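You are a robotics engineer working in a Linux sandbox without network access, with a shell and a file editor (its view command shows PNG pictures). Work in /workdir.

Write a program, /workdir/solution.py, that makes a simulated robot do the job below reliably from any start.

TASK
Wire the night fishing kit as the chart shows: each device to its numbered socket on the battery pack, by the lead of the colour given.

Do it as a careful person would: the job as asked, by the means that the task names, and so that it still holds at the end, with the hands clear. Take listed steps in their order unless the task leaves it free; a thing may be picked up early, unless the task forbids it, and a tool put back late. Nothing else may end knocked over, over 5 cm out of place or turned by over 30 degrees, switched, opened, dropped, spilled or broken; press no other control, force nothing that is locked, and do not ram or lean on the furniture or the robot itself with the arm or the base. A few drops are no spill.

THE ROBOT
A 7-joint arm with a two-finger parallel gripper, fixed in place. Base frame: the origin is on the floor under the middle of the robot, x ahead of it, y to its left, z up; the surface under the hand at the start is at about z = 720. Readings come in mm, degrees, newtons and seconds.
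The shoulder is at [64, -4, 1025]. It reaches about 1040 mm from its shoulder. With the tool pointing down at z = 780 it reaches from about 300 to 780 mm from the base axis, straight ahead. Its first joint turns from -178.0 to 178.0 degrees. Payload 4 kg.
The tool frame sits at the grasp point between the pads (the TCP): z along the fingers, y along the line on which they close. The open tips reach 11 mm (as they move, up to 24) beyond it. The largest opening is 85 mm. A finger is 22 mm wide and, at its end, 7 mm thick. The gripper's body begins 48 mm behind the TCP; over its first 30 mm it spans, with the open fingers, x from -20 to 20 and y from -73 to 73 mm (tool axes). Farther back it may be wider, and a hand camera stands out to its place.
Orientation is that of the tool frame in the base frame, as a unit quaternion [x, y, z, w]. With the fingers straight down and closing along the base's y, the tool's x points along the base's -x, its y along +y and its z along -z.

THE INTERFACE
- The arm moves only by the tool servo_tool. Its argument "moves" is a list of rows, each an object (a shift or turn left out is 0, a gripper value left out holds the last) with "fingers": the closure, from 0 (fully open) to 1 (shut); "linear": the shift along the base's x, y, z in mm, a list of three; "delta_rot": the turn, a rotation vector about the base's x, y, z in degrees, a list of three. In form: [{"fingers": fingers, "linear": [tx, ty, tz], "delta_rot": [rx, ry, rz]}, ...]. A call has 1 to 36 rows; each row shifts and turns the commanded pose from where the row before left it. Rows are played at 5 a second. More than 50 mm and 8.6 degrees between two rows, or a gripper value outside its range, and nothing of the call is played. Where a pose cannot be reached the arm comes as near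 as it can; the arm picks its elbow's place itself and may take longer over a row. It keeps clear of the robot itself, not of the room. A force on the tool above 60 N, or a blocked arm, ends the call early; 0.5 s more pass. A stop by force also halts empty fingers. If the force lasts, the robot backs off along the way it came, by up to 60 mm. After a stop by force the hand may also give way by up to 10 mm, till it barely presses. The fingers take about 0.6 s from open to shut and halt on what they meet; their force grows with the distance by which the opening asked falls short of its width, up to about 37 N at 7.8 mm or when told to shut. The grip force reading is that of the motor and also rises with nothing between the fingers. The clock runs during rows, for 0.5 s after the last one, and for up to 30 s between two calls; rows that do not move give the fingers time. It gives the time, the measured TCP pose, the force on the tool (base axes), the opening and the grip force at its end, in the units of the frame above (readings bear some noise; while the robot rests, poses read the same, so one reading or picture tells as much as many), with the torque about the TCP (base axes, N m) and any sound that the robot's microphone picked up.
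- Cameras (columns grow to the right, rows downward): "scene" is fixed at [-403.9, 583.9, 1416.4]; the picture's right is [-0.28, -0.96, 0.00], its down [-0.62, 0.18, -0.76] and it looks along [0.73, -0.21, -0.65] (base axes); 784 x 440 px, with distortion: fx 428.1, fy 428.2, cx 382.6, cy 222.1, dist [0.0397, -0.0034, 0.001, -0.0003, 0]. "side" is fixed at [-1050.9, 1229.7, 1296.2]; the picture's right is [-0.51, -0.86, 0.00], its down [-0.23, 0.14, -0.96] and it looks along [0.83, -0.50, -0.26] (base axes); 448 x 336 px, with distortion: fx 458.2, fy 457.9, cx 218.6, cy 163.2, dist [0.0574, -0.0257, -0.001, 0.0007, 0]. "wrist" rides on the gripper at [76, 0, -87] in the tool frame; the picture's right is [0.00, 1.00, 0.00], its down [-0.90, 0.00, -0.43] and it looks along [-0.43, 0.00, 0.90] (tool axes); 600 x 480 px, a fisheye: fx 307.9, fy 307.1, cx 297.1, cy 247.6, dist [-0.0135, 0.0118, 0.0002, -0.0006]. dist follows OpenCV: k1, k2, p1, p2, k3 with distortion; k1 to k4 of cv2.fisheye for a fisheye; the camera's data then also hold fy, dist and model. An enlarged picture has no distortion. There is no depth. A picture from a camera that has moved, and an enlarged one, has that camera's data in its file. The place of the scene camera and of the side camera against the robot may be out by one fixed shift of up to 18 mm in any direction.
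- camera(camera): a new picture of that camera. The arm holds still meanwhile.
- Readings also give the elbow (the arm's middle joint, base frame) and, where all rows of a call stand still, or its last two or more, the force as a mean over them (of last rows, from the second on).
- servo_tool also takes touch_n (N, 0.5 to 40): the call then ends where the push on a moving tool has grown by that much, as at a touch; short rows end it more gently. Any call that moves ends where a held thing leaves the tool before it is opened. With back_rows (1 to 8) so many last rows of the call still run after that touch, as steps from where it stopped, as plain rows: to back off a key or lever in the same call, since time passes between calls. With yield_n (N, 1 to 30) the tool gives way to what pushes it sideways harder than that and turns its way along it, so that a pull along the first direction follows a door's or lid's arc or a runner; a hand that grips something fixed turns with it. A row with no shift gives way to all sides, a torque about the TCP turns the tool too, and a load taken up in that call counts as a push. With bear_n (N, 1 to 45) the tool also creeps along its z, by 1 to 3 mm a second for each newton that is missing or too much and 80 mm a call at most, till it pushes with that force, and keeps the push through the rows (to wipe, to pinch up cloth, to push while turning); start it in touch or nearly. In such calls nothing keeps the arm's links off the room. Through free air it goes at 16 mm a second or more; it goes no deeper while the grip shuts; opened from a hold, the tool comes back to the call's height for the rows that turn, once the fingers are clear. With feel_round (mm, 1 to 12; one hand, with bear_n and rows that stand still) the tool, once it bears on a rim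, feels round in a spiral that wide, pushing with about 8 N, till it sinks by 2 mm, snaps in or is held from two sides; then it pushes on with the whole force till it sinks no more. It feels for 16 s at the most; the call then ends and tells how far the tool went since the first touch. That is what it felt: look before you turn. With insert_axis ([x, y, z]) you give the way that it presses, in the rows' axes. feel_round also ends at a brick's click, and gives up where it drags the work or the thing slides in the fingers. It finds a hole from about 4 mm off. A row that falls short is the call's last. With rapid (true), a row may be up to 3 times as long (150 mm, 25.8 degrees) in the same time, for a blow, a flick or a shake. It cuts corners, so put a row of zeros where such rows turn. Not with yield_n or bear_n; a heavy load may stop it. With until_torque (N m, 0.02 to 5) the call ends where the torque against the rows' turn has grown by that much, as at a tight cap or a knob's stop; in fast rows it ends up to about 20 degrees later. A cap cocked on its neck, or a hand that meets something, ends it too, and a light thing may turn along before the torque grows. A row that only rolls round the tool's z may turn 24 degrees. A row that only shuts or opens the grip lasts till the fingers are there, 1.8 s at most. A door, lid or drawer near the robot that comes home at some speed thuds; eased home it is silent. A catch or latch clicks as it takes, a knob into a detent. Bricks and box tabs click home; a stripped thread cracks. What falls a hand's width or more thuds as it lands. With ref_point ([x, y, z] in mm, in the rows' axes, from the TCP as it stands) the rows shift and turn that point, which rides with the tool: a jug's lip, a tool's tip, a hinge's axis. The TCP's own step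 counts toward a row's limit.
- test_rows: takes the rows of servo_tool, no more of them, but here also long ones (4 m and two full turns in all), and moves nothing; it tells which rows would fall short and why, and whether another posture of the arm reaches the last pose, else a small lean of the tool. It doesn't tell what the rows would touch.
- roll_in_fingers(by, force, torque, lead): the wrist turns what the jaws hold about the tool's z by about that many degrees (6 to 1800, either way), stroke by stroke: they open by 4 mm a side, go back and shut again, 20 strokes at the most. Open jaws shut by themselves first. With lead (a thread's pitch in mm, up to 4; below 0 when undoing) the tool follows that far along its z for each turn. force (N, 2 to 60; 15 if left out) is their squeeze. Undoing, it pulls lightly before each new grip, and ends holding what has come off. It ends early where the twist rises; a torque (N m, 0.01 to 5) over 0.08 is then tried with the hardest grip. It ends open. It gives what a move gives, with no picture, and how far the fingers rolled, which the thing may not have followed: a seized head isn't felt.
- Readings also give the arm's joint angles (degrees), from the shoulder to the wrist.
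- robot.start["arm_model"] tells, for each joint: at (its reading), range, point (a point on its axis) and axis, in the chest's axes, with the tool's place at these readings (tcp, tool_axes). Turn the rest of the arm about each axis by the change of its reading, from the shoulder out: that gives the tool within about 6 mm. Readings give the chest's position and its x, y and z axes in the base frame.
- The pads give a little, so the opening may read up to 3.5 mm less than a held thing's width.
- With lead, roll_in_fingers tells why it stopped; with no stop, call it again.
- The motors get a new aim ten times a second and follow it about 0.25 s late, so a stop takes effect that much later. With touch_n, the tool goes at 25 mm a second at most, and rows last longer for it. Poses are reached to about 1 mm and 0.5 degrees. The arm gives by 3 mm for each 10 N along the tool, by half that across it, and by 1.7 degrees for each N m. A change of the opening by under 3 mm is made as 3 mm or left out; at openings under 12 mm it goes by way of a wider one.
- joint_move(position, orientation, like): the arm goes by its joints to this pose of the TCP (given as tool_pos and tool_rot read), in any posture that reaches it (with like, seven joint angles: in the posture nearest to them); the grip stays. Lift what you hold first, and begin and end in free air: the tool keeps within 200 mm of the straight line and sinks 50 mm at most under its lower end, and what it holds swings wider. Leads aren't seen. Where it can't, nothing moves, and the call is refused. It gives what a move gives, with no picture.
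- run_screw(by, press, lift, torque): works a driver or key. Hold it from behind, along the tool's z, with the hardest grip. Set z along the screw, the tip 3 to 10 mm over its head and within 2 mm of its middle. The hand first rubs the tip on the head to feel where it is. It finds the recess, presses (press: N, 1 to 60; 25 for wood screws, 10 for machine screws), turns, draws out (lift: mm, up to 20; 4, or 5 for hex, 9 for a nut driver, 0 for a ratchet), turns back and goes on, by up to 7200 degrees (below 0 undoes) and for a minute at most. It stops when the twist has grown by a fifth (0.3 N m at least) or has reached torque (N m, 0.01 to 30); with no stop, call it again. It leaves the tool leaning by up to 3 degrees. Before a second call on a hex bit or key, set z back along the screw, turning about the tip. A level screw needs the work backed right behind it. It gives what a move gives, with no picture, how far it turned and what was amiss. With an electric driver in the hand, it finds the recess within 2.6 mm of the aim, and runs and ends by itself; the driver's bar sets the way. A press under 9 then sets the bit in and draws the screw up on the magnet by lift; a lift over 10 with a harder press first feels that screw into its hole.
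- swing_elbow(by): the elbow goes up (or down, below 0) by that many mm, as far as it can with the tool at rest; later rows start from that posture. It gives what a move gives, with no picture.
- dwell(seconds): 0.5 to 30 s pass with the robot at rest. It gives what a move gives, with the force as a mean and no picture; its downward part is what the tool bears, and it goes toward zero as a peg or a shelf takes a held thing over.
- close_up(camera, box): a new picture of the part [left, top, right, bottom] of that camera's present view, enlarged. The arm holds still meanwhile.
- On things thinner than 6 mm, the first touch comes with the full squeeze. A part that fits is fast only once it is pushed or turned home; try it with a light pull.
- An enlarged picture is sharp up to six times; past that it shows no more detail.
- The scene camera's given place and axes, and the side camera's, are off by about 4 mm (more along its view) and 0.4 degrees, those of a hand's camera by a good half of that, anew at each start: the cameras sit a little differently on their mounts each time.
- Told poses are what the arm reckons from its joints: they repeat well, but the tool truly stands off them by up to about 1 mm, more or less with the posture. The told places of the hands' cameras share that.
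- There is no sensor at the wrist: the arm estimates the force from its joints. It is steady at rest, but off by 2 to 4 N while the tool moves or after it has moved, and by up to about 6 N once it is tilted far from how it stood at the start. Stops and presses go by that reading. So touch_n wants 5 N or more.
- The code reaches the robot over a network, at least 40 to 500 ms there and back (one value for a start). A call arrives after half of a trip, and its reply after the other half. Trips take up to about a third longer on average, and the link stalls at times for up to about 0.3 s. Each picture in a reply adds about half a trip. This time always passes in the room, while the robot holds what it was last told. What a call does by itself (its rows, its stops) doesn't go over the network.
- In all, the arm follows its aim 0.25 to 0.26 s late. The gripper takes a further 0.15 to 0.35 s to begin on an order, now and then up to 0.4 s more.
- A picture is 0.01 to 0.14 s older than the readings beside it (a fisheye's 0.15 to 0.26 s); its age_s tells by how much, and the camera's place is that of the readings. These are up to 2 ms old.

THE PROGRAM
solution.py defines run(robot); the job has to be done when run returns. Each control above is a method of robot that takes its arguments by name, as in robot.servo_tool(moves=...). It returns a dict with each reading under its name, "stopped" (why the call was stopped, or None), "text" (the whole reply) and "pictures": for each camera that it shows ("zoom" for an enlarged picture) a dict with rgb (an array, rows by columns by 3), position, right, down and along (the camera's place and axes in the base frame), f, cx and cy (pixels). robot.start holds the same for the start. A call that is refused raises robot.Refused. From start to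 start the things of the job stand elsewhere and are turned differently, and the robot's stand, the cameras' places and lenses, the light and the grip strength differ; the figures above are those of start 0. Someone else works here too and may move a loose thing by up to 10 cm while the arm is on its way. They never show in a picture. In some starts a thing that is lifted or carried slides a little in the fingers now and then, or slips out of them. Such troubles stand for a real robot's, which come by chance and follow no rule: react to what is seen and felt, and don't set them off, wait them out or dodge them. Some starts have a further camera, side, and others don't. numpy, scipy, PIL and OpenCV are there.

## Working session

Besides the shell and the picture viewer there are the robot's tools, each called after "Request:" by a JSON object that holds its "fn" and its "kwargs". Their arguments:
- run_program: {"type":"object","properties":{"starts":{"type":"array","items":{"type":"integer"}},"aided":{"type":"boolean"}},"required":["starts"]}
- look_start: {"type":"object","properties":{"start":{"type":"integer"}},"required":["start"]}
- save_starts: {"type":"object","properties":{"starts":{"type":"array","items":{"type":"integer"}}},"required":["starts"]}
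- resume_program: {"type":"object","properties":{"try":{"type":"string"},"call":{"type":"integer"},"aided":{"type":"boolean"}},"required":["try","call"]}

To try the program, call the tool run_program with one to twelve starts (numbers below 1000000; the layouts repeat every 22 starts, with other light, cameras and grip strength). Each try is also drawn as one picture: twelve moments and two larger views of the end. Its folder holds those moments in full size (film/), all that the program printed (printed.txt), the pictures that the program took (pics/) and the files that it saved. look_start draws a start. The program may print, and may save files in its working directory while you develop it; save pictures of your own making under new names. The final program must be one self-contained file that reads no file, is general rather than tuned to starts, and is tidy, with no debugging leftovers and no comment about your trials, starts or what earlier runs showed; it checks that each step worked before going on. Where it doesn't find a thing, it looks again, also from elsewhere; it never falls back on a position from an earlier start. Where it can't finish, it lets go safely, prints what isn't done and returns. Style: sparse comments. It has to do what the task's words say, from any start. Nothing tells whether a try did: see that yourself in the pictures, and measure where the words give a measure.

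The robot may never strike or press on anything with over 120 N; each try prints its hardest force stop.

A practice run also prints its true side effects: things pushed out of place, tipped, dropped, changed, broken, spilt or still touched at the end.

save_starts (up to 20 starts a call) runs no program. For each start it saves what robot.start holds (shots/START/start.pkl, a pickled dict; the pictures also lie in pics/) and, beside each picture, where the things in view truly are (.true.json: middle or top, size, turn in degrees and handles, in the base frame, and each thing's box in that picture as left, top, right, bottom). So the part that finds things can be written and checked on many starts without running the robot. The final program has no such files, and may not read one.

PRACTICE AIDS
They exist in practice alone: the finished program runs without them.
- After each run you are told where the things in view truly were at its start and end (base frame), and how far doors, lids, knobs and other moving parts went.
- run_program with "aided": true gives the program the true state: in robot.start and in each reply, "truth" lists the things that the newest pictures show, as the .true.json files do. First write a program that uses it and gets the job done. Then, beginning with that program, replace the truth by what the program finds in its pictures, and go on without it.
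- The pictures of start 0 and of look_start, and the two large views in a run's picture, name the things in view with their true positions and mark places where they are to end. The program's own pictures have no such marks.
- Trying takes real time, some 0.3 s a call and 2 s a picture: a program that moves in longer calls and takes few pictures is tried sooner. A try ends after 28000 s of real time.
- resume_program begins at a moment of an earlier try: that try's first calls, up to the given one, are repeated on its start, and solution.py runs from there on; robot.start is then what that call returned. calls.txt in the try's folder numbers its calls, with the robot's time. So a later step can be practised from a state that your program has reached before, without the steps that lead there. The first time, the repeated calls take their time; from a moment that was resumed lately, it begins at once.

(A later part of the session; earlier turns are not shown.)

```bash
cd /workdir; ls runs | tail -15; ls runs/022_start1014 | head -30; grep -n "PUSH\|MOVE\|TROUBLE\|STOPPED\|MISSED" runs/022_start1014/log.txt | cut -c1-260
```

```text
021_start16
021_start20
021_start5
022_start1012
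022_start1013
022_start1014
022_start1015
022_start1016
022_start1017
022_start1019
022_start1021
022_start1023
022_start1025
022_start1028
022_start1030
calls.txt
film
film.png
hold01.jpg
hold02.jpg
hold03.jpg
hold04.jpg
hold05.jpg
hold06.jpg
hold07.jpg
hold08.jpg
hold09.jpg
hold10.jpg
hold11.jpg
hold12.jpg
hold13.jpg
hold14.jpg
hold15.jpg
hold16.jpg
hold17.jpg
hold18.jpg
hold19.jpg
hold20.jpg
hold21.jpg
hold22.jpg
hold23.jpg
hold24.jpg
hold25.jpg
hold26.jpg
hold27.jpg
9:MOVE white [ 25.1 -55.3 726.5] -> [ 24.9   0.  770.9]
21:  PUSH ['touch_n'] [-4.5  0.1 -1.3] tilt 10.96 [-0.3, -1.2, -0.9] ['t: 87.8', 'stopped in row 9: the force on the tool changed by']
22:  PUSH ['touch_n'] [ 1.6  0.4 -1. ] tilt 9.62 [-1.4, -2.0, 1.3] ['t: 91.5', 'heard: snap', 'stopped in row 15: the force on the tool changed b']
24:MOVE blue [-74.3 -87.2 726.5] -> [-277.4   -0.   770.6]
36:  PUSH ['touch_n'] [-7.5  0.2 -1.1] tilt 11.89 [0.6, -1.5, -2.0] ['t: 150.0', 'stopped in row 8: the force on the tool changed by']
37:  PUSH ['bear_n', 'feel_round', 'insert_axis'] [-2.6 -0.  -0.5] tilt 9.6 [-6.5, -0.4, -6.7] ['t: 167.5', 'the tool went since the first touch: [2.4, 2.1, 1.']
38:  PUSH ['touch_n'] [ 1.5  0.2 -0.2] tilt 8.62 [-0.7, -1.9, 0.3] ['t: 170.5', 'heard: snap', 'stopped in row 12: the force on the tool changed b']
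40:MOVE white [168.1 -62.5 726.5] -> [277.4  -0.  770.7]
53:  PUSH ['touch_n'] [-3.8  0.1 -1.6] tilt 10.34 [1.8, 0.4, -1.5] ['t: 227.9', 'stopped in row 11: the force on the tool changed b']
54:  PUSH ['touch_n'] [ 2.  -0.4 -1.1] tilt 9.67 [-1.2, -2.2, 0.2] ['t: 231.3', 'heard: snap', 'stopped in row 14: the force on the tool changed b']
56:MOVE red [ 211.6 -205.4  726.5] -> [-165.2    0.   770.4]
68:  PUSH ['touch_n'] [-4.8  0.4 -0.9] tilt 10.21 [0.7, 0.1, -1.8] ['t: 306.2', 'stopped in row 10: the force on the tool changed b']
69:  PUSH ['touch_n'] [ 0.7  0.4 -0.2] tilt 8.9 [-0.2, -1.3, 1.2] ['t: 309.8', 'heard: snap', 'stopped in row 15: the force on the tool changed b']
71:MOVE blue [ 18.4 -82.6 726.5] -> [-19.2   0.  770.5]
83:  PUSH ['touch_n'] [-5.8 -0.1 -0.9] tilt 11.29 [-1.8, -2.9, -2.4] ['t: 372.8', 'stopped in row 10: the force on the tool changed b']
84:  PUSH ['touch_n'] [ 1.5  0.  -0.8] tilt 11.14 [-2.1, -2.7, -0.1] ['t: 376.4', 'heard: snap', 'stopped in row 15: the force on the tool changed b']
86:MOVE red [ 111.4 -182.4  726.5] -> [ 68.8   0.  770.7]
98:  PUSH ['touch_n'] [-4.   0.3 -1.2] tilt 11.34 [0.7, -0.2, -0.9] ['t: 435.1', 'stopped in row 11: the force on the tool changed b']
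99:  PUSH ['touch_n'] [ 1.9  0.3 -1. ] tilt 10.25 [-1.1, -2.0, -0.4] ['t: 438.6', 'heard: snap', 'stopped in row 15: the force on the tool changed b']
105:MOVE green [-335.4 -154.1  726.5] -> [167.6  -0.  770.9]
117:  PUSH ['touch_n'] [-8.6 -0.1 -2. ] tilt 9.04 [0.4, -0.9, -0.9] ['t: 562.3', 'stopped in row 7: the force on the tool changed by']
118:  PUSH ['bear_n', 'feel_round', 'insert_axis'] [-3.1 -0.3 -1.3] tilt 7.34 [-11.6, -6.2, 7.7] ['t: 579.8', 'the tool went since the first touch: [3.8, 1.2, 0.']
119:  PUSH ['touch_n'] [ 1.1 -0.1 -0.3] tilt 4.45 [-27.2, -17.0, 15.0] ['t: 583.7', 'heard: snap']
121:MOVE green [-119.8 -194.8  726.5] -> [-63.2   0.  770.7]
133:  PUSH ['touch_n'] [-7.5  0.3 -1. ] tilt 10.85 [-1.1, -0.3, -0.9] ['t: 642.6', 'stopped in row 8: the force on the tool changed by']
134:  PUSH ['bear_n', 'feel_round', 'insert_axis'] [-3.   0.4 -1.4] tilt 10.9 [-0.7, -0.6, -0.7] ['t: 650.3', 'the tool went since the first touch: [1.7, 2.2, 0.', 'stopped in row 8: it sank and bears again, or is h']
135:  PUSH ['touch_n'] [ 1.6  0.2 -1.1] tilt 10.44 [-1.5, -1.8, 0.9] ['t: 653.4', 'heard: snap', 'stopped in row 12: the force on the tool changed b']
```

```bash
cd /workdir; cat runs/022_start1019/log.txt | grep -v "pic \|pads\|hold \|seen\|down\|shut" | cut -c1-230
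```

```text
jump 0 [-19.4, 13.2, -37.8, 103.6, -171.2, -66.1, -22.3]
shift [-0.1  1.5 -4.9] 1.0
sockets [[-279.6, -167.8, -66.1, -22.2, 21.9, 65.9, 165.1, 275.3], [0.0, -0.0, -0.0, 0.0, 0.0, 0.0, -0.0, -0.0], [770.7, 770.8, 770.6, 770.6, 770.4, 770.5, 770.4, 770.5]]
margin 0.99 0.78
margin 0.94 1.64
board [569.6  82.2   0. ] 0.0 {'green': [-64, 167], 'blue': [-20, -277], 'white': [24, 277], 'red': [68, -166]}
SURVEY t 51.5 {'g': '--', 'b': '--', 'w': '--', 'r': '--'} ['g(-281,-81,-33,q1.00)', 'g(-401,-1,-31,q1.00)', 'b(-139,-101,-9,q0.92)', 'b(4,-125,-10,q0.86)', 'w(88,-156,-16,q0.98)', 'w(-51,-116,-18,q0.95)', 'r(230,-136,-20,q1.00)',
MOVE white [ -50.8 -116.1  726.5] -> [ 24.1   0.  770.4]
  grip [-6.6  0.  20.2] tilt 9.99 w 25 cost 0 True
  CAUGHT 0.01
  PUSH ['touch_n'] [-4.9 -0.4 -0.8] tilt 10.21 [-0.9, -0.8, 0.6] ['t: 96.2', 'stopped in row 11: the force on the tool changed b']
  PUSH ['touch_n'] [ 1.3 -0.4 -0.4] tilt 8.95 [-2.4, -0.4, 1.2] ['t: 100.1', 'heard: snap', 'stopped in row 16: the force on the tool changed b']
SURVEY t 115.9 {'g': '--', 'b': '--', 'w': 'X-', 'r': '--'} ['g(-281,-81,-33,q1.00)', 'g(-401,-1,-31,q0.97)', 'b(3,-125,-10,q0.99)', 'b(-139,-101,-9,q0.93)', 'w(89,-156,-10,q0.96)', 'r(366,-184,-21,q1.00)', 'r(231,-135,-20,q1.00)'
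MOVE blue [-138.8 -100.6  726.5] -> [-277.5    0.   770.7]
  grip [-6.6  0.  20.2] tilt 9.99 w 25 cost 0 True
  PUSH ['touch_n'] [-7.3 -0.3 -1.4] tilt 11.14 [-1.3, 0.3, 1.3] ['t: 161.1', 'stopped in row 8: the force on the tool changed by']
  PUSH ['bear_n', 'feel_round', 'insert_axis'] [-2.  -0.4 -0.4] tilt 8.84 [-4.6, 6.6, -2.4] ['t: 178.4', 'the tool went since the first touch: [3.7, 0.8, 1.']
  PUSH ['touch_n'] [ 6.6  0.1 -2. ] tilt 7.35 [0.8, 1.9, 0.4] ['t: 182.6', 'heard: snap', 'stopped in row 16: the force on the tool changed b']
SURVEY t 197.9 {'g': '--', 'b': '-X', 'w': 'X-', 'r': '--'} ['g(-401,-1,-31,q0.98)', 'g(-281,-82,-33,q0.70)', 'b(-5,-120,-57,q0.74)', 'w(90,-157,-9,q0.98)', 'r(230,-135,-20,q1.00)', 'r(365,-185,-21,q0.96)']
MOVE white [  89.6 -156.9  726.5] -> [277.5   0.  770.5]
  grip [-6.6  0.  20.2] tilt 9.99 w 25 cost 0 True
  CAUGHT 0.01
  CAUGHT 0.02
  CAUGHT 0.02
  PUSH ['touch_n'] [-3.6 -0.1 -0.7] tilt 10.78 [-0.6, -0.3, -1.1] ['t: 246.4', 'stopped in row 13: the force on the tool changed b']
  PUSH ['touch_n'] [ 2.2  0.1 -1.6] tilt 10.33 [-3.7, 0.7, -0.7] ['t: 250.3', 'heard: snap', 'stopped in row 15: the force on the tool changed b']
SURVEY t 266.2 {'g': '--', 'b': '-X', 'w': 'XX', 'r': '--'} ['g(-401,-1,-31,q0.99)', 'g(-280,-81,-33,q0.70)', 'b(-5,-119,-57,q0.98)', 'r(365,-185,-21,q0.96)', 'r(230,-135,-20,q0.91)']
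MOVE red [ 230.  -135.4  726.5] -> [-165.6    0.   770.8]
  grip [-15.6   0.   20.2] tilt 9.99 w 25 cost 18 True
  PUSH ['touch_n'] [-3.4  0.1 -0.5] tilt 11.25 [1.2, -0.8, -0.1] ['t: 323.7', 'stopped in row 12: the force on the tool changed b']
  PUSH ['touch_n'] [ 2.2 -0.4 -1.6] tilt 10.78 [-1.4, 0.5, -0.3] ['t: 327.8', 'heard: snap', 'stopped in row 16: the force on the tool changed b']
SURVEY t 343.4 {'g': '--', 'b': '-X', 'w': 'XX', 'r': '-X'} ['g(-401,-1,-31,q1.00)', 'g(-280,-82,-33,q0.71)', 'b(-5,-119,-57,q0.95)', 'r(128,-170,-82,q0.94)']
MOVE red [ 127.5 -169.5  726.5] -> [ 68.1   0.  770.5]
  grip [-3.6  0.  20.2] tilt 9.99 w 25 cost 6 True
  PUSH ['touch_n'] [-7.5 -0.1 -0.8] tilt 11.71 [-0.1, 1.2, -0.3] ['t: 389.8', 'stopped in row 7: the force on the tool changed by']
  PUSH ['bear_n', 'feel_round', 'insert_axis'] [-2.9 -0.3 -0.9] tilt 11.59 [-2.1, 1.1, 0.5] ['t: 397.1', 'the tool went since the first touch: [2.6, -0.2, 0', 'stopped in row 8: it sank and bears again, or is h']
  PUSH ['touch_n'] [ 2.7 -0.4 -1.4] tilt 10.44 [-4.7, 1.5, 1.2] ['t: 400.8', 'heard: snap', 'stopped in row 15: the force on the tool changed b']
SURVEY t 416.3 {'g': '--', 'b': '-X', 'w': 'XX', 'r': 'XX'} ['g(-401,-1,-32,q1.00)', 'g(-281,-81,-32,q0.69)', 'b(-5,-120,-58,q0.97)']
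MOVE blue [  -4.6 -119.5  726.5] -> [-20.    0.  770.6]
  grip [-3.6  0.  20.2] tilt 9.99 w 18 cost 20 True
  PUSH ['touch_n'] [-8.  -0.1 -1. ] tilt 11.71 [-1.4, -0.7, 0.4] ['t: 464.6', 'stopped in row 8: the force on the tool changed by']
  PUSH ['bear_n', 'feel_round', 'insert_axis'] [-3.  -0.4  0.3] tilt 7.34 [-1.6, -0.8, 0.4] ['t: 472.7', 'the tool went since the first touch: [4.0, 0.3, 1.', 'stopped in row 8: it sank and bears again, or is h']
  PUSH ['touch_n'] [ 3.5 -0.6 -1.3] tilt 5.73 [-3.0, 0.3, 0.9] ['t: 476.6', 'heard: snap', 'stopped in row 16: the force on the tool changed b']
SURVEY t 492.4 {'g': '--', 'b': 'XX', 'w': 'XX', 'r': 'XX'} ['g(-401,-1,-31,q0.99)', 'g(-282,-84,-35,q0.74)']
MOVE green [-282.1  -83.7  726.5] -> [167.3  -0.  770.4]
  grip [-12.6   0.   20.2] tilt 9.99 w 25 cost 12 True
  STOPPED stopped in row 17: the force on the tool changed by as much as was asked; the commanded pose now lies on the row's line, as far along as the tool got short by [   9.  -148.9    0.2] force [-1.2, 0.1, 0.4]
TROUBLE the lead caught on something
  STOPPED stopped in row 14: the force on the tool changed by as much as was asked; the commanded pose now lies on the row's line, as far along as the tool got short by [ 0.3 -0.7 -2.6] force [0.2, -1.0, 1.4]
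SURVEY t 564.0 {'g': '--', 'b': 'X-', 'w': 'XX', 'r': 'XX'} ['g(-223,-69,50,q1.00)', 'g(50,-165,-20,q1.00)', 'b(-145,-167,45,q0.79)']
MOVE green [  50.  -165.   726.5] -> [167.3  -0.  770.4]
  grip [-6.6  0.  20.2] tilt 9.99 w 25 cost 0 True
  PUSH ['touch_n'] [-8.9 -0.4 -0.3] tilt 8.72 [0.3, 0.3, 0.8] ['t: 609.6', 'stopped in row 7: the force on the tool changed by']
  PUSH ['bear_n', 'feel_round', 'insert_axis'] [-4.2 -0.4 -0.9] tilt 8.26 [-1.8, 1.3, 1.8] ['t: 616.5', 'the tool went since the first touch: [2.0, -0.2, 0', 'stopped in row 8: it sank and bears again, or is h']
  PUSH ['touch_n'] [ 0.6 -0.3 -0.5] tilt 7.11 [-1.7, 0.7, 1.0] ['t: 620.0', 'heard: snap', 'stopped in row 14: the force on the tool changed b']
SURVEY t 635.4 {'g': '-X', 'b': 'X-', 'w': 'XX', 'r': 'XX'} ['g(-134,-97,65,q1.00)', 'b(-145,-167,44,q0.91)']
MOVE green [-133.9  -96.7  726.5] -> [-63.9   0.  770.6]
TROUBLE the plug is hemmed in
SURVEY t 649.2 {'g': '-X', 'b': 'X-', 'w': 'XX', 'r': 'XX'} ['g(-134,-98,67,q0.82)', 'b(-146,-167,48,q0.51)']
MOVE blue [-146.1 -167.2  726.5] -> [-277.5    0.   770.7]
  grip [-6.6 -0.  20.2] tilt 9.99 w 25 cost 0 True
  PUSH ['touch_n'] [-4.9 -0.2 -1.9] tilt 10.55 [-3.0, 0.8, -1.5] ['t: 699.4', 'stopped in row 12: the force on the tool changed b']
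  PUSH ['touch_n'] [ 2.8 -0.1 -1.8] tilt 10.21 [-2.6, 0.5, -2.4] ['t: 703.7', 'heard: snap', 'stopped in row 16: the force on the tool changed b']
SURVEY t 719.3 {'g': '-X', 'b': 'XX', 'w': 'XX', 'r': 'XX'} []
UNTANGLE green None grip [ -54.4 -140.7  744.6] 61.13 -> [ 101.4 -230.7  744.6] 10
SURVEY t 765.8 {'g': '-X', 'b': 'X-', 'w': 'XX', 'r': 'XX'} ['g(22,-185,64,q0.99)']
MOVE green [  22.1 -185.1  726.5] -> [-63.9   0.  770.6]
  grip [-6.6  0.  20.2] tilt 9.99 w 25 cost 0 True
  PUSH ['touch_n'] [-3.7 -0.4 -0.7] tilt 10.56 [0.9, 0.8, 1.0] ['t: 814.2', 'stopped in row 12: the force on the tool changed b']
  PUSH ['touch_n'] [ 2.8 -0.5 -1.5] tilt 9.76 [-2.3, 0.1, -2.6] ['t: 818.2', 'heard: snap', 'stopped in row 16: the force on the tool changed b']
SURVEY t 833.6 {'g': 'XX', 'b': 'X-', 'w': 'XX', 'r': 'XX'} []
SURVEY t 845.6 {'g': 'XX', 'b': 'XX', 'w': 'XX', 'r': 'XX'} []
  seated [ 0.5  0.  -0. ] q 1.0
  seated [0.3 0.  0. ] q 1.0
  seated [ 0.3 -0.3  0. ] q 1.0
  seated [-1.3 -0.1 -0. ] q 1.0
  seated [ 0.1 -0.3  0. ] q 0.92
  seated [ 0.3 -0.2 -0. ] q 1.0
  seated [-0.1 -0.   0. ] q 1.0
  seated [-0.1  0.1  0. ] q 0.99
```

```bash
cd /workdir; sed -n 105,122p runs/022_start1014/log.txt | cut -c1-220; awk '$1>550 && $1<600' runs/022_start1014/joints.txt | cut -c1-200; grep -n -i "force\|stop" runs/022_start1014/calls.txt | head -30; cat runs/022_start1014/printed.txt; ls runs/022_start1014 | grep -v hold
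```

```text
MOVE green [-335.4 -154.1  726.5] -> [167.6  -0.  770.9]
  seen [-335.1 -153.9  726.4] yaw 15.38 pitch -1.5 q 1.0
    pic 25
  grip [-6.6 -0.  20.2] tilt 9.99 w 25 cost 0 True
  down [ 0.3  0.5 -0. ] [0.5, 0.2, -0.5]
  shut 13.3 43.1 [0.6, 0.4, -0.3]
  hold [0.7 0.  0. ] pitch -0.87 q 1.0
    pic 26
  hold [-0.5  0.   0.1] pitch 0.84 q 0.99
    pic 27
  hold [-0.2  0.  -0.1] pitch 0.34 q 0.99
    pic 28
  PUSH ['touch_n'] [-8.6 -0.1 -2. ] tilt 9.04 [0.4, -0.9, -0.9] ['t: 562.3', 'stopped in row 7: the force on the tool changed by']
  PUSH ['bear_n', 'feel_round', 'insert_axis'] [-3.1 -0.3 -1.3] tilt 7.34 [-11.6, -6.2, 7.7] ['t: 579.8', 'the tool went since the first touch: [3.8, 1.2, 0.']
  PUSH ['touch_n'] [ 1.1 -0.1 -0.3] tilt 4.45 [-27.2, -17.0, 15.0] ['t: 583.7', 'heard: snap']
SURVEY t 597.7 {'g': '-X', 'b': 'XX', 'w': 'XX', 'r': 'XX'} ['g(-120,-195,87,q0.97)']
MOVE green [-119.8 -194.8  726.5] -> [-63.2   0.  770.7]
  seen [-121.  -194.8  727.2] yaw 87.19 pitch -2.03 q 1.0
553.9 [563. 373. 820.] 44 11 [12.6, 58.0, -48.3, 76.0, -131.2, -55.5, -23.3] [407.1, 69.9, 1252.0] [0.6, 0.0, -0.3]
556.2 [578. 386. 820.] 45 10 [14.4, 60.4, -48.5, 69.8, -131.9, -59.0, -20.3] [414.0, 83.0, 1237.1] [0.4, -0.2, -0.6]
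558.5 [579. 386. 791.] 45 9 [15.2, 62.8, -47.1, 69.9, -130.4, -57.0, -21.1] [421.1, 90.1, 1221.1] [-0.8, -1.0, 0.2]
560.2 [580. 388. 791.] 45 9 [15.3, 63.2, -47.4, 68.9, -130.9, -57.8, -20.5] [422.0, 91.1, 1219.2] [0.1, -1.0, -0.1]
562.3 [585. 393. 789.] 45 9 [15.9, 64.0, -47.4, 67.1, -130.9, -58.5, -19.8] [423.9, 96.0, 1213.8] [0.4, -0.9, -0.9]
579.8 [590. 396. 790.] 45 7 [14.6, 67.0, -50.5, 61.2, -134.1, -62.9, -14.0] [434.9, 90.1, 1193.9] [-11.6, -6.2, 7.7]
583.7 [594. 400. 791.] 45 4 [17.1, 69.2, -50.8, 54.2, -134.8, -69.1, -11.4] [437.0, 107.0, 1178.9] [-27.2, -17.0, 15.0]
584.8 [598. 402. 790.] 45 5 [17.1, 69.3, -50.7, 53.8, -135.0, -68.7, -11.2] [437.0, 108.0, 1178.0] [-1.7, -1.6, -0.4]
586.6 [598. 398. 835.] 46 5 [18.9, 64.9, -49.8, 53.7, -134.0, -72.5, -12.4] [421.1, 114.9, 1207.9] [0.4, 0.8, -0.4]
588.5 [598. 398. 955.] 46 5 [21.6, 58.9, -52.3, 41.4, -136.9, -87.4, -7.3] [396.1, 123.9, 1245.9] [0.9, 0.6, 0.3]
591.0 [598. 398. 955.] 46 5 [21.6, 58.9, -52.3, 41.4, -136.9, -87.4, -7.4] [396.1, 123.9, 1245.9] [0.9, 0.5, 0.2]
592.6 [613. 284. 955.] 45 -8 [17.2, 61.6, -50.3, 33.1, -136.6, -103.1, 2.5] [414.0, 100.9, 1229.1] [0.5, 0.3, -0.8]
595.2 [450. 446. 954.] 45 -8 [33.2, 58.2, -52.4, 44.1, -140.8, -98.7, -22.0] [361.0, 188.1, 1251.0] [1.0, -0.4, 0.6]
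597.7 [286. 602. 955.] 45 -8 [61.0, 65.7, -49.9, 21.1, -139.2, -106.5, -33.4] [251.1, 330.2, 1203.2] [0.0, -1.2, -0.7]
All four leads are plugged in as the chart shows.
t 688.1 {'red': 0, 'green': 1, 'blue': 0, 'white': 0}
calls.txt
film
film.png
joints.txt
log.txt
pics
printed.txt
solution.py
```

```bash
cd /workdir; cat dev/pics.py; cat dev/mont.py; cat dev/off.py; cat dev/t15.py; python3 dev/pics.py runs/022_start1019 755 850
```

```text
import sys,glob,os
# usage: pics.py rundir t0 t1 -> picture files taken between those times
d,t0,t1=sys.argv[1],float(sys.argv[2]),float(sys.argv[3])
calls=[l.split() for l in open(d+'/calls.txt') if 'camera' in l or 'close_up' in l]
files=sorted(f for f in glob.glob(d+'/pics/*.png') if not os.path.basename(f).startswith('000'))
files.sort(key=lambda f:int(os.path.basename(f).split('_')[0]))
print(' '.join(f for c,f in zip(calls,files) if t0<=float(c[1])<=t1))
import sys,cv2,glob,numpy as np,os
def mont(fs,out,cols=5,w=380):
    T=[]
    for f in fs:
        im=cv2.imread(f); s=min(w/im.shape[1],w*.8/im.shape[0]); im=cv2.resize(im,None,fx=s,fy=s,interpolation=cv2.INTER_AREA)
        t=np.zeros((int(w*.8)+1,w+1,3),np.uint8); t[:im.shape[0],:im.shape[1]]=im
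        cv2.putText(t,os.path.basename(f)[:-4],(4,16),0,.5,(0,255,255),1); T.append(t)
    while len(T)%cols: T.append(T[0]*0)
    cv2.imwrite(out,np.vstack([np.hstack(T[i:i+cols]) for i in range(0,len(T),cols)]))
if __name__=='__main__':
    mont(sys.argv[4:],sys.argv[1],int(sys.argv[2]),int(sys.argv[3]))
# offline replay of surveys
import sys,json,glob,os,re,ast,pickle
sys.path.insert(0,'/workdir/dev')
os.chdir('/tmp')
from p4_job import *
def load(f):
    d=json.load(open(f[:-4]+'.json')); d['rgb']=cv2.imread(f)[:,:,::-1]; return View(d)
def surveys(d):
    d='/workdir/runs/'+d
    calls=[l.split() for l in open(d+'/calls.txt') if 'camera' in l or 'close_up' in l]
    files=sorted((f for f in glob.glob(d+'/pics/*.png') if not os.path.basename(f).startswith('000')),key=lambda f:int(os.path.basename(f).split('_')[0]))
    T=[(float(c[1]),f) for c,f in zip(calls,files) if f.endswith('wrist.png')]
    L=open(d+'/log.txt').read().splitlines()
    b=[l for l in L if l.startswith('board')][-1]
    m=re.match(r'board \[(.*?)\] (\S+) (.*)',b)
    board=Board(np.array(m[1].split(),float),float(m[2])); S=ast.literal_eval(m[3])
    st=int(d.split('start')[-1])%22
    start=pickle.load(open(f'/workdir/shots/{st}/start.pkl','rb'))
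    class R: pass
    R.start=start
    for l in L:
        if l.startswith('SURVEY'):
            t=float(l.split()[2]); fs=[f for tt,f in T if tt<=t+1.0][-3:]
            job=Job(R); job.board=board; job.arm.facing=board.yaw
            job.sockets={c:[board.world(u,0,771) for u in v] for c,v in S.items()}
            job.overview=lambda offset=0,fs=fs:[load(f) for f in fs]
            job.views=job.overview()
            job.survey(0)
            yield t,job
def picture(job):
    plan=job.plan; views=job.views
    px=[v.project(plan.points) for v in views]
    away=[np.linalg.norm(plan.points-v.position,axis=-1)+1e4*~v.inside(p) for v,p in zip(views,px)]
    near=np.argmin(away,0)
    im=np.choose(near[...,None],[v.pick(v.rgb,p) for v,p in zip(views,px)])
    return np.ascontiguousarray(im[:,:,::-1].astype(np.uint8))
def px(job,p): return tuple(int(round(v)) for v in job.board.local(p)[:2]-job.plan.corner)
from off import *
out=[]
for d in sys.argv[1].split(','):
  for t,job in surveys(d):
    if not job.loose: continue
    if len(sys.argv)>2 and not any(abs(t-float(x))<2 for x in sys.argv[2].split(',')): continue
    im=picture(job)
    for p in job.loose:
        path,cov=job.plan.follow(p)
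        for q,c in zip(path[::2],cov[::2]): cv2.circle(im,px(job,q),0,(0,0,0),-1)
        for q in path[cov]: cv2.circle(im,px(job,q),4,(0,255,255),1)
        cv2.putText(im,str(int(len(path)*PACE)),px(job,p.centre+8*job.board.u),0,.4,(255,255,255),1)
    im=np.ascontiguousarray(im[70:,170:1070]); cv2.putText(im,f'{d} {t}',(4,14),0,.5,(0,255,255),1); out.append(im)
out=out[:12]
if len(out)%2: out.append(out[0]*0)
cv2.imwrite('/workdir/v/m.png',np.vstack([np.hstack(out[i:i+2]) for i in range(0,len(out),2)]))
runs/022_start1019/pics/395_wrist.png runs/022_start1019/pics/397_wrist.png runs/022_start1019/pics/399_wrist.png runs/022_start1019/pics/401_zoom.png runs/022_start1019/pics/405_zoom.png runs/022_start1019/pics/407_zoom.png runs/022_start1019/pics/413_zoom.png runs/022_start1019/pics/417_zoom.png runs/022_start1019/pics/420_zoom.png runs/022_start1019/pics/430_wrist.png runs/022_start1019/pics/432_wrist.png runs/022_start1019/pics/434_wrist.png runs/022_start1019/pics/437_wrist.png runs/022_start1019/pics/439_wrist.png runs/022_start1019/pics/441_wrist.png
```

```bash
cd /workdir; sed -n 99,105p runs/022_start1014/log.txt | cut -c1-220; awk '$1>438 && $1<510' runs/022_start1014/joints.txt | cut -c1-200; head -5 runs/022_start1014/calls.txt
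```

```text
  PUSH ['touch_n'] [ 1.9  0.3 -1. ] tilt 10.25 [-1.1, -2.0, -0.4] ['t: 438.6', 'heard: snap', 'stopped in row 15: the force on the tool changed b']
SURVEY t 453.0 {'g': '--', 'b': 'XX', 'w': 'XX', 'r': 'XX'} ['g(-414,-120,26,q0.97)', 'g(-283,-61,29,q0.51)']
UNTANGLE green [-283.5  -61.4  726.5] grip [-243.5 -139.8  744.6] 24.15 -> [-312.1 -238.2  744.6] 10
  down [-0.   0.5 -0.2] [0.2, -0.3, 1.5]
  shut 3.2
SURVEY t 494.1 {'g': '--', 'b': 'XX', 'w': 'XX', 'r': 'XX'} ['g(-415,-122,2,q0.99)', 'g(-335,-154,17,q0.98)']
MOVE green [-335.4 -154.1  726.5] -> [167.6  -0.  770.9]
438.6 [520. 469. 790.] 45 10 [24.5, 64.2, -49.1, 68.4, -126.5, -58.5, -31.9] [406.0, 148.9, 1212.0] [-1.1, -2.0, -0.4]
440.3 [521. 470. 790.] 45 10 [24.6, 64.3, -49.1, 68.3, -126.5, -58.5, -32.0] [406.0, 150.1, 1212.0] [-0.8, -0.4, -2.0]
442.1 [516. 464. 834.] 45 10 [23.6, 60.4, -51.0, 68.5, -128.7, -62.1, -30.9] [396.2, 137.8, 1237.0] [0.4, -1.2, -0.9]
444.0 [515. 464. 956.] 45 10 [24.3, 53.4, -55.4, 58.4, -134.5, -76.4, -24.6] [368.0, 130.1, 1280.0] [1.3, -0.7, -1.4]
446.3 [515. 464. 955.] 45 10 [24.3, 53.4, -55.4, 58.4, -134.5, -76.4, -24.6] [369.0, 129.8, 1280.0] [1.2, -0.7, -1.5]
448.1 [589. 308. 955.] 45 -8 [18.4, 60.9, -52.7, 36.7, -136.1, -102.3, -2.2] [409.1, 107.9, 1234.1] [0.3, 0.8, -0.4]
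450.7 [425. 472. 955.] 45 -8 [36.5, 59.0, -53.9, 42.9, -139.6, -99.3, -25.1] [352.9, 206.0, 1246.0] [0.4, 0.3, 0.5]
453.0 [256. 614. 956.] 45 -7 [63.5, 65.7, -51.4, 21.6, -138.1, -106.2, -36.5] [237.0, 337.8, 1202.9] [1.5, 0.6, -0.5]
459.0 [257. 614. 955.] 45 -7 [63.5, 65.7, -51.4, 21.5, -138.1, -106.2, -36.4] [237.0, 337.8, 1202.9] [1.4, 0.6, -0.4]
461.0 [215. 606. 955.] 69 0 [57.8, 57.4, -56.5, 48.1, -135.5, -90.7, -27.3] [254.1, 293.1, 1256.1] [0.0, -0.4, -0.2]
463.1 [216. 606. 805.] 69 0 [55.5, 66.3, -53.0, 60.6, -130.6, -73.7, -33.0] [284.1, 311.0, 1198.9] [0.5, 0.2, 0.4]
465.9 [215. 605. 761.] 69 0 [55.6, 69.5, -51.4, 62.3, -128.7, -69.4, -34.4] [288.1, 319.3, 1177.0] [0.7, 0.1, 1.0]
468.0 [215. 606. 744.] 69 0 [56.0, 70.7, -50.7, 62.6, -127.7, -68.0, -34.6] [288.0, 323.9, 1167.9] [0.2, -0.3, 1.5]
469.9 [215. 606. 744.] 69 0 [55.7, 70.5, -50.7, 63.4, -127.5, -67.2, -35.0] [288.9, 322.0, 1170.1] [0.0, -0.7, 0.9]
471.3 [216. 606. 755.] 69 0 [55.6, 69.6, -51.0, 63.3, -127.9, -68.1, -34.7] [288.9, 319.0, 1176.2] [0.3, 0.3, -0.5]
477.2 [ 97. 585. 755.] 69 0 [63.2, 66.0, -50.5, 74.2, -127.9, -63.0, -50.0] [238.9, 338.0, 1201.2] [1.0, 0.5, 1.0]
478.7 [ 97. 585. 749.] 69 0 [63.3, 66.4, -50.2, 74.3, -127.6, -62.4, -50.2] [239.1, 339.0, 1198.0] [0.1, 0.1, 0.1]
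480.8 [ 97. 585. 748.] 69 0 [63.5, 66.4, -50.0, 74.3, -127.5, -62.5, -50.5] [238.0, 339.9, 1197.8] [-0.7, 0.2, 0.2]
482.6 [ 96. 584. 794.] 69 0 [63.0, 62.7, -52.0, 73.3, -130.0, -66.7, -49.0] [235.9, 327.0, 1222.0] [0.4, -1.0, -0.3]
484.7 [ 96. 584. 955.] 69 0 [63.7, 52.3, -57.3, 61.3, -137.7, -85.1, -42.1] [214.0, 292.0, 1286.1] [-0.1, 0.5, -0.2]
487.0 [ 97. 584. 955.] 69 0 [63.4, 52.4, -57.5, 61.3, -138.0, -85.0, -41.9] [216.0, 291.0, 1285.9] [-0.1, 0.3, -0.4]
489.1 [286. 603. 955.] 45 -8 [61.5, 66.2, -50.5, 19.7, -138.5, -107.4, -33.1] [250.1, 333.1, 1199.0] [1.3, 0.1, 0.4]
491.6 [451. 446. 955.] 45 -8 [32.7, 58.5, -54.4, 44.4, -139.1, -98.9, -22.9] [363.9, 185.0, 1248.9] [1.1, 0.0, 0.8]
494.1 [613. 284. 955.] 45 -8 [16.9, 62.3, -53.1, 32.8, -134.3, -103.9, 2.1] [417.0, 100.2, 1224.9] [-0.3, 0.6, -0.5]
500.9 [171. 639. 955.] 45 -8 [71.8, 66.4, -49.9, 19.1, -140.0, -106.8, -43.1] [187.1, 362.1, 1197.9] [1.0, 0.7, -0.6]
503.5 [171. 639. 955.] 45 -8 [71.8, 66.3, -49.9, 19.3, -140.0, -106.6, -43.2] [187.0, 361.8, 1199.1] [1.0, 0.6, -0.5]
505.4 [ 89. 682. 955.] 61 10 [74.5, 57.3, -50.2, 45.1, -132.5, -83.1, -46.8] [162.1, 337.1, 1255.9] [0.9, -1.5, 0.5]
507.3 [ 90. 681. 836.] 61 10 [72.1, 63.5, -47.7, 56.6, -128.6, -69.2, -53.8] [182.1, 354.2, 1217.2] [0.1, -1.6, 0.6]
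509.4 [138. 655. 808.] 60 10 [65.8, 62.4, -46.0, 65.3, -128.3, -62.4, -53.4] [219.1, 335.1, 1224.2] [-0.5, -0.7, 1.4]
1 14.2 s joint_move
2 16.3 s servo_tool
3 16.4 s close_up
4 18.4 s servo_tool
5 21.0 s servo_tool
```

```bash
cd /workdir; P=runs/022_start1019/pics; python3 dev/mont.py v/m.png 3 520 $P/395_wrist.png $P/397_wrist.png $P/399_wrist.png $P/430_wrist.png $P/432_wrist.png $P/434_wrist.png $P/437_wrist.png $P/439_wrist.png $P/441_wrist.png
```

```text
(no output)
```

View /workdir/v/m.png

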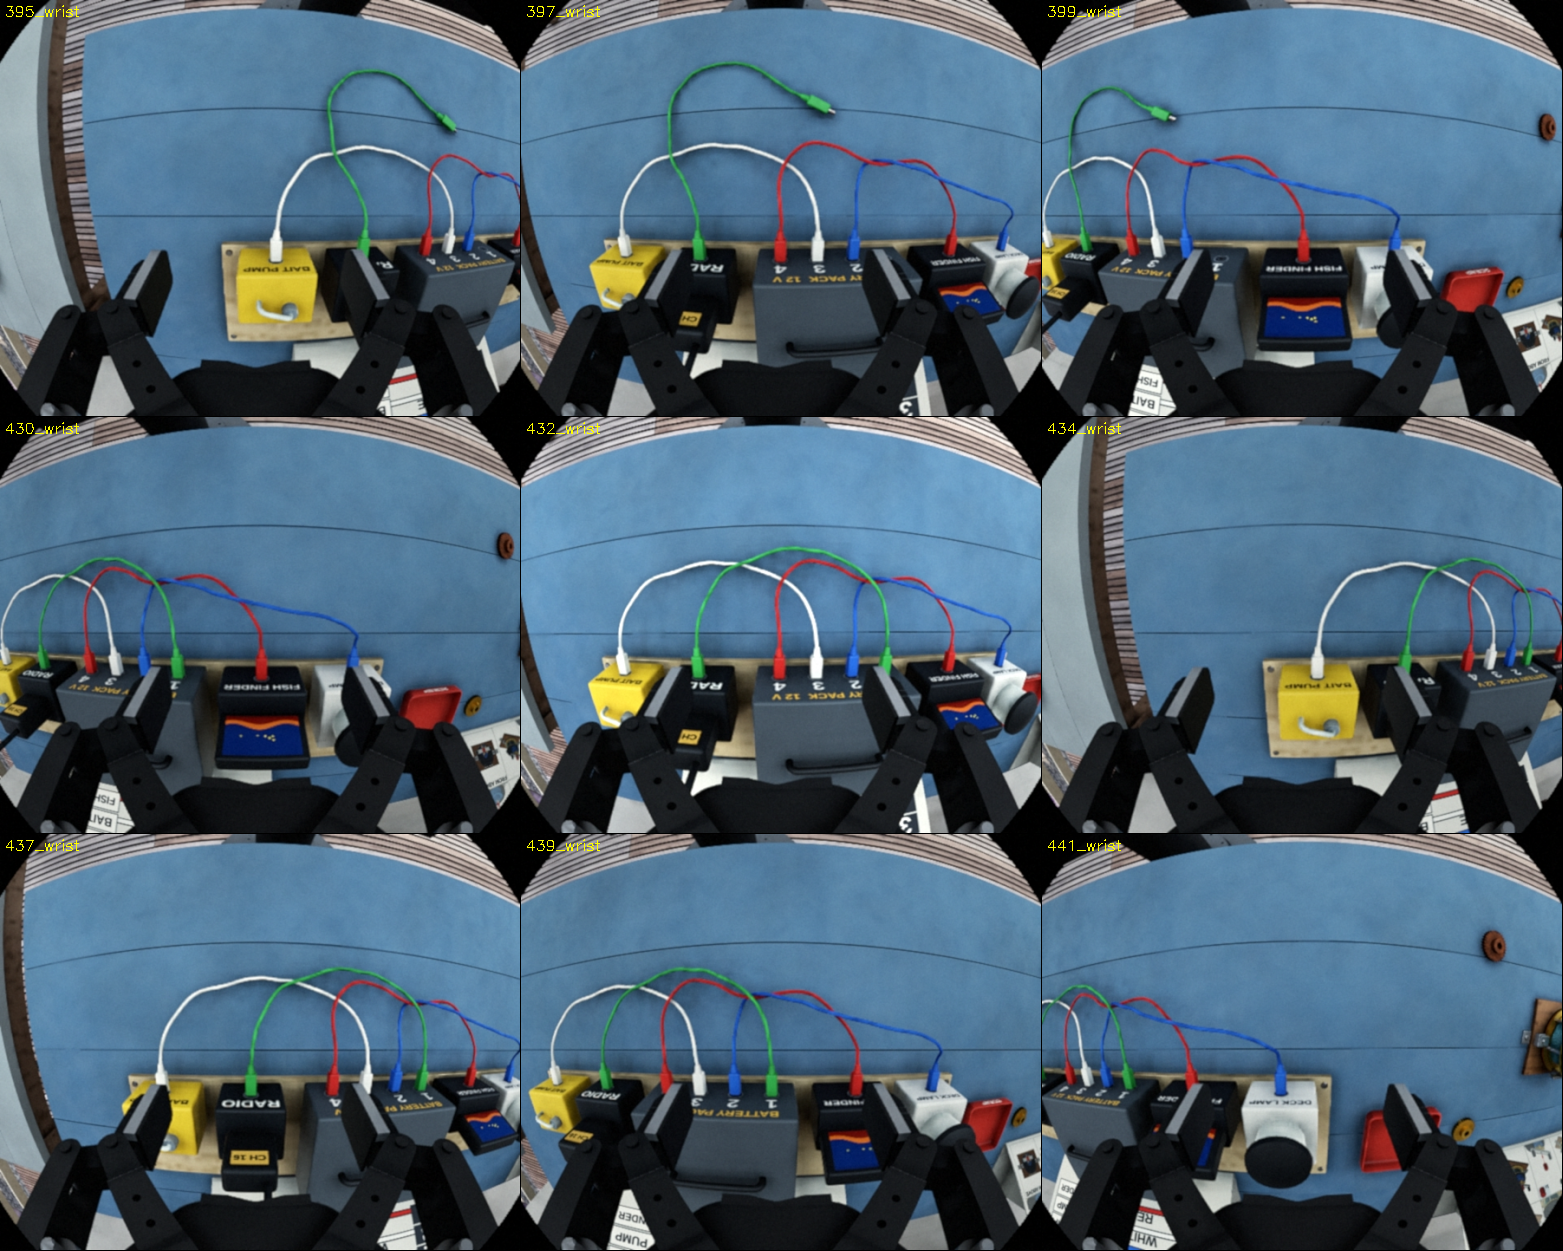

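```bash
cd /workdir; P=$(python3 dev/pics.py runs/022_start1019 485 640); echo $P; python3 dev/mont.py v/m.png 3 520 $(echo $P | tr ' ' '\n' | grep wrist | head -9)
```

```text
runs/022_start1019/pics/265_wrist.png runs/022_start1019/pics/267_wrist.png runs/022_start1019/pics/269_wrist.png runs/022_start1019/pics/272_zoom.png runs/022_start1019/pics/276_zoom.png runs/022_start1019/pics/278_zoom.png runs/022_start1019/pics/283_zoom.png runs/022_start1019/pics/295_wrist.png runs/022_start1019/pics/297_wrist.png runs/022_start1019/pics/299_wrist.png runs/022_start1019/pics/302_zoom.png runs/022_start1019/pics/306_zoom.png runs/022_start1019/pics/308_zoom.png runs/022_start1019/pics/313_zoom.png runs/022_start1019/pics/317_zoom.png runs/022_start1019/pics/320_zoom.png runs/022_start1019/pics/330_wrist.png runs/022_start1019/pics/333_wrist.png runs/022_start1019/pics/335_wrist.png runs/022_start1019/pics/337_zoom.png
```

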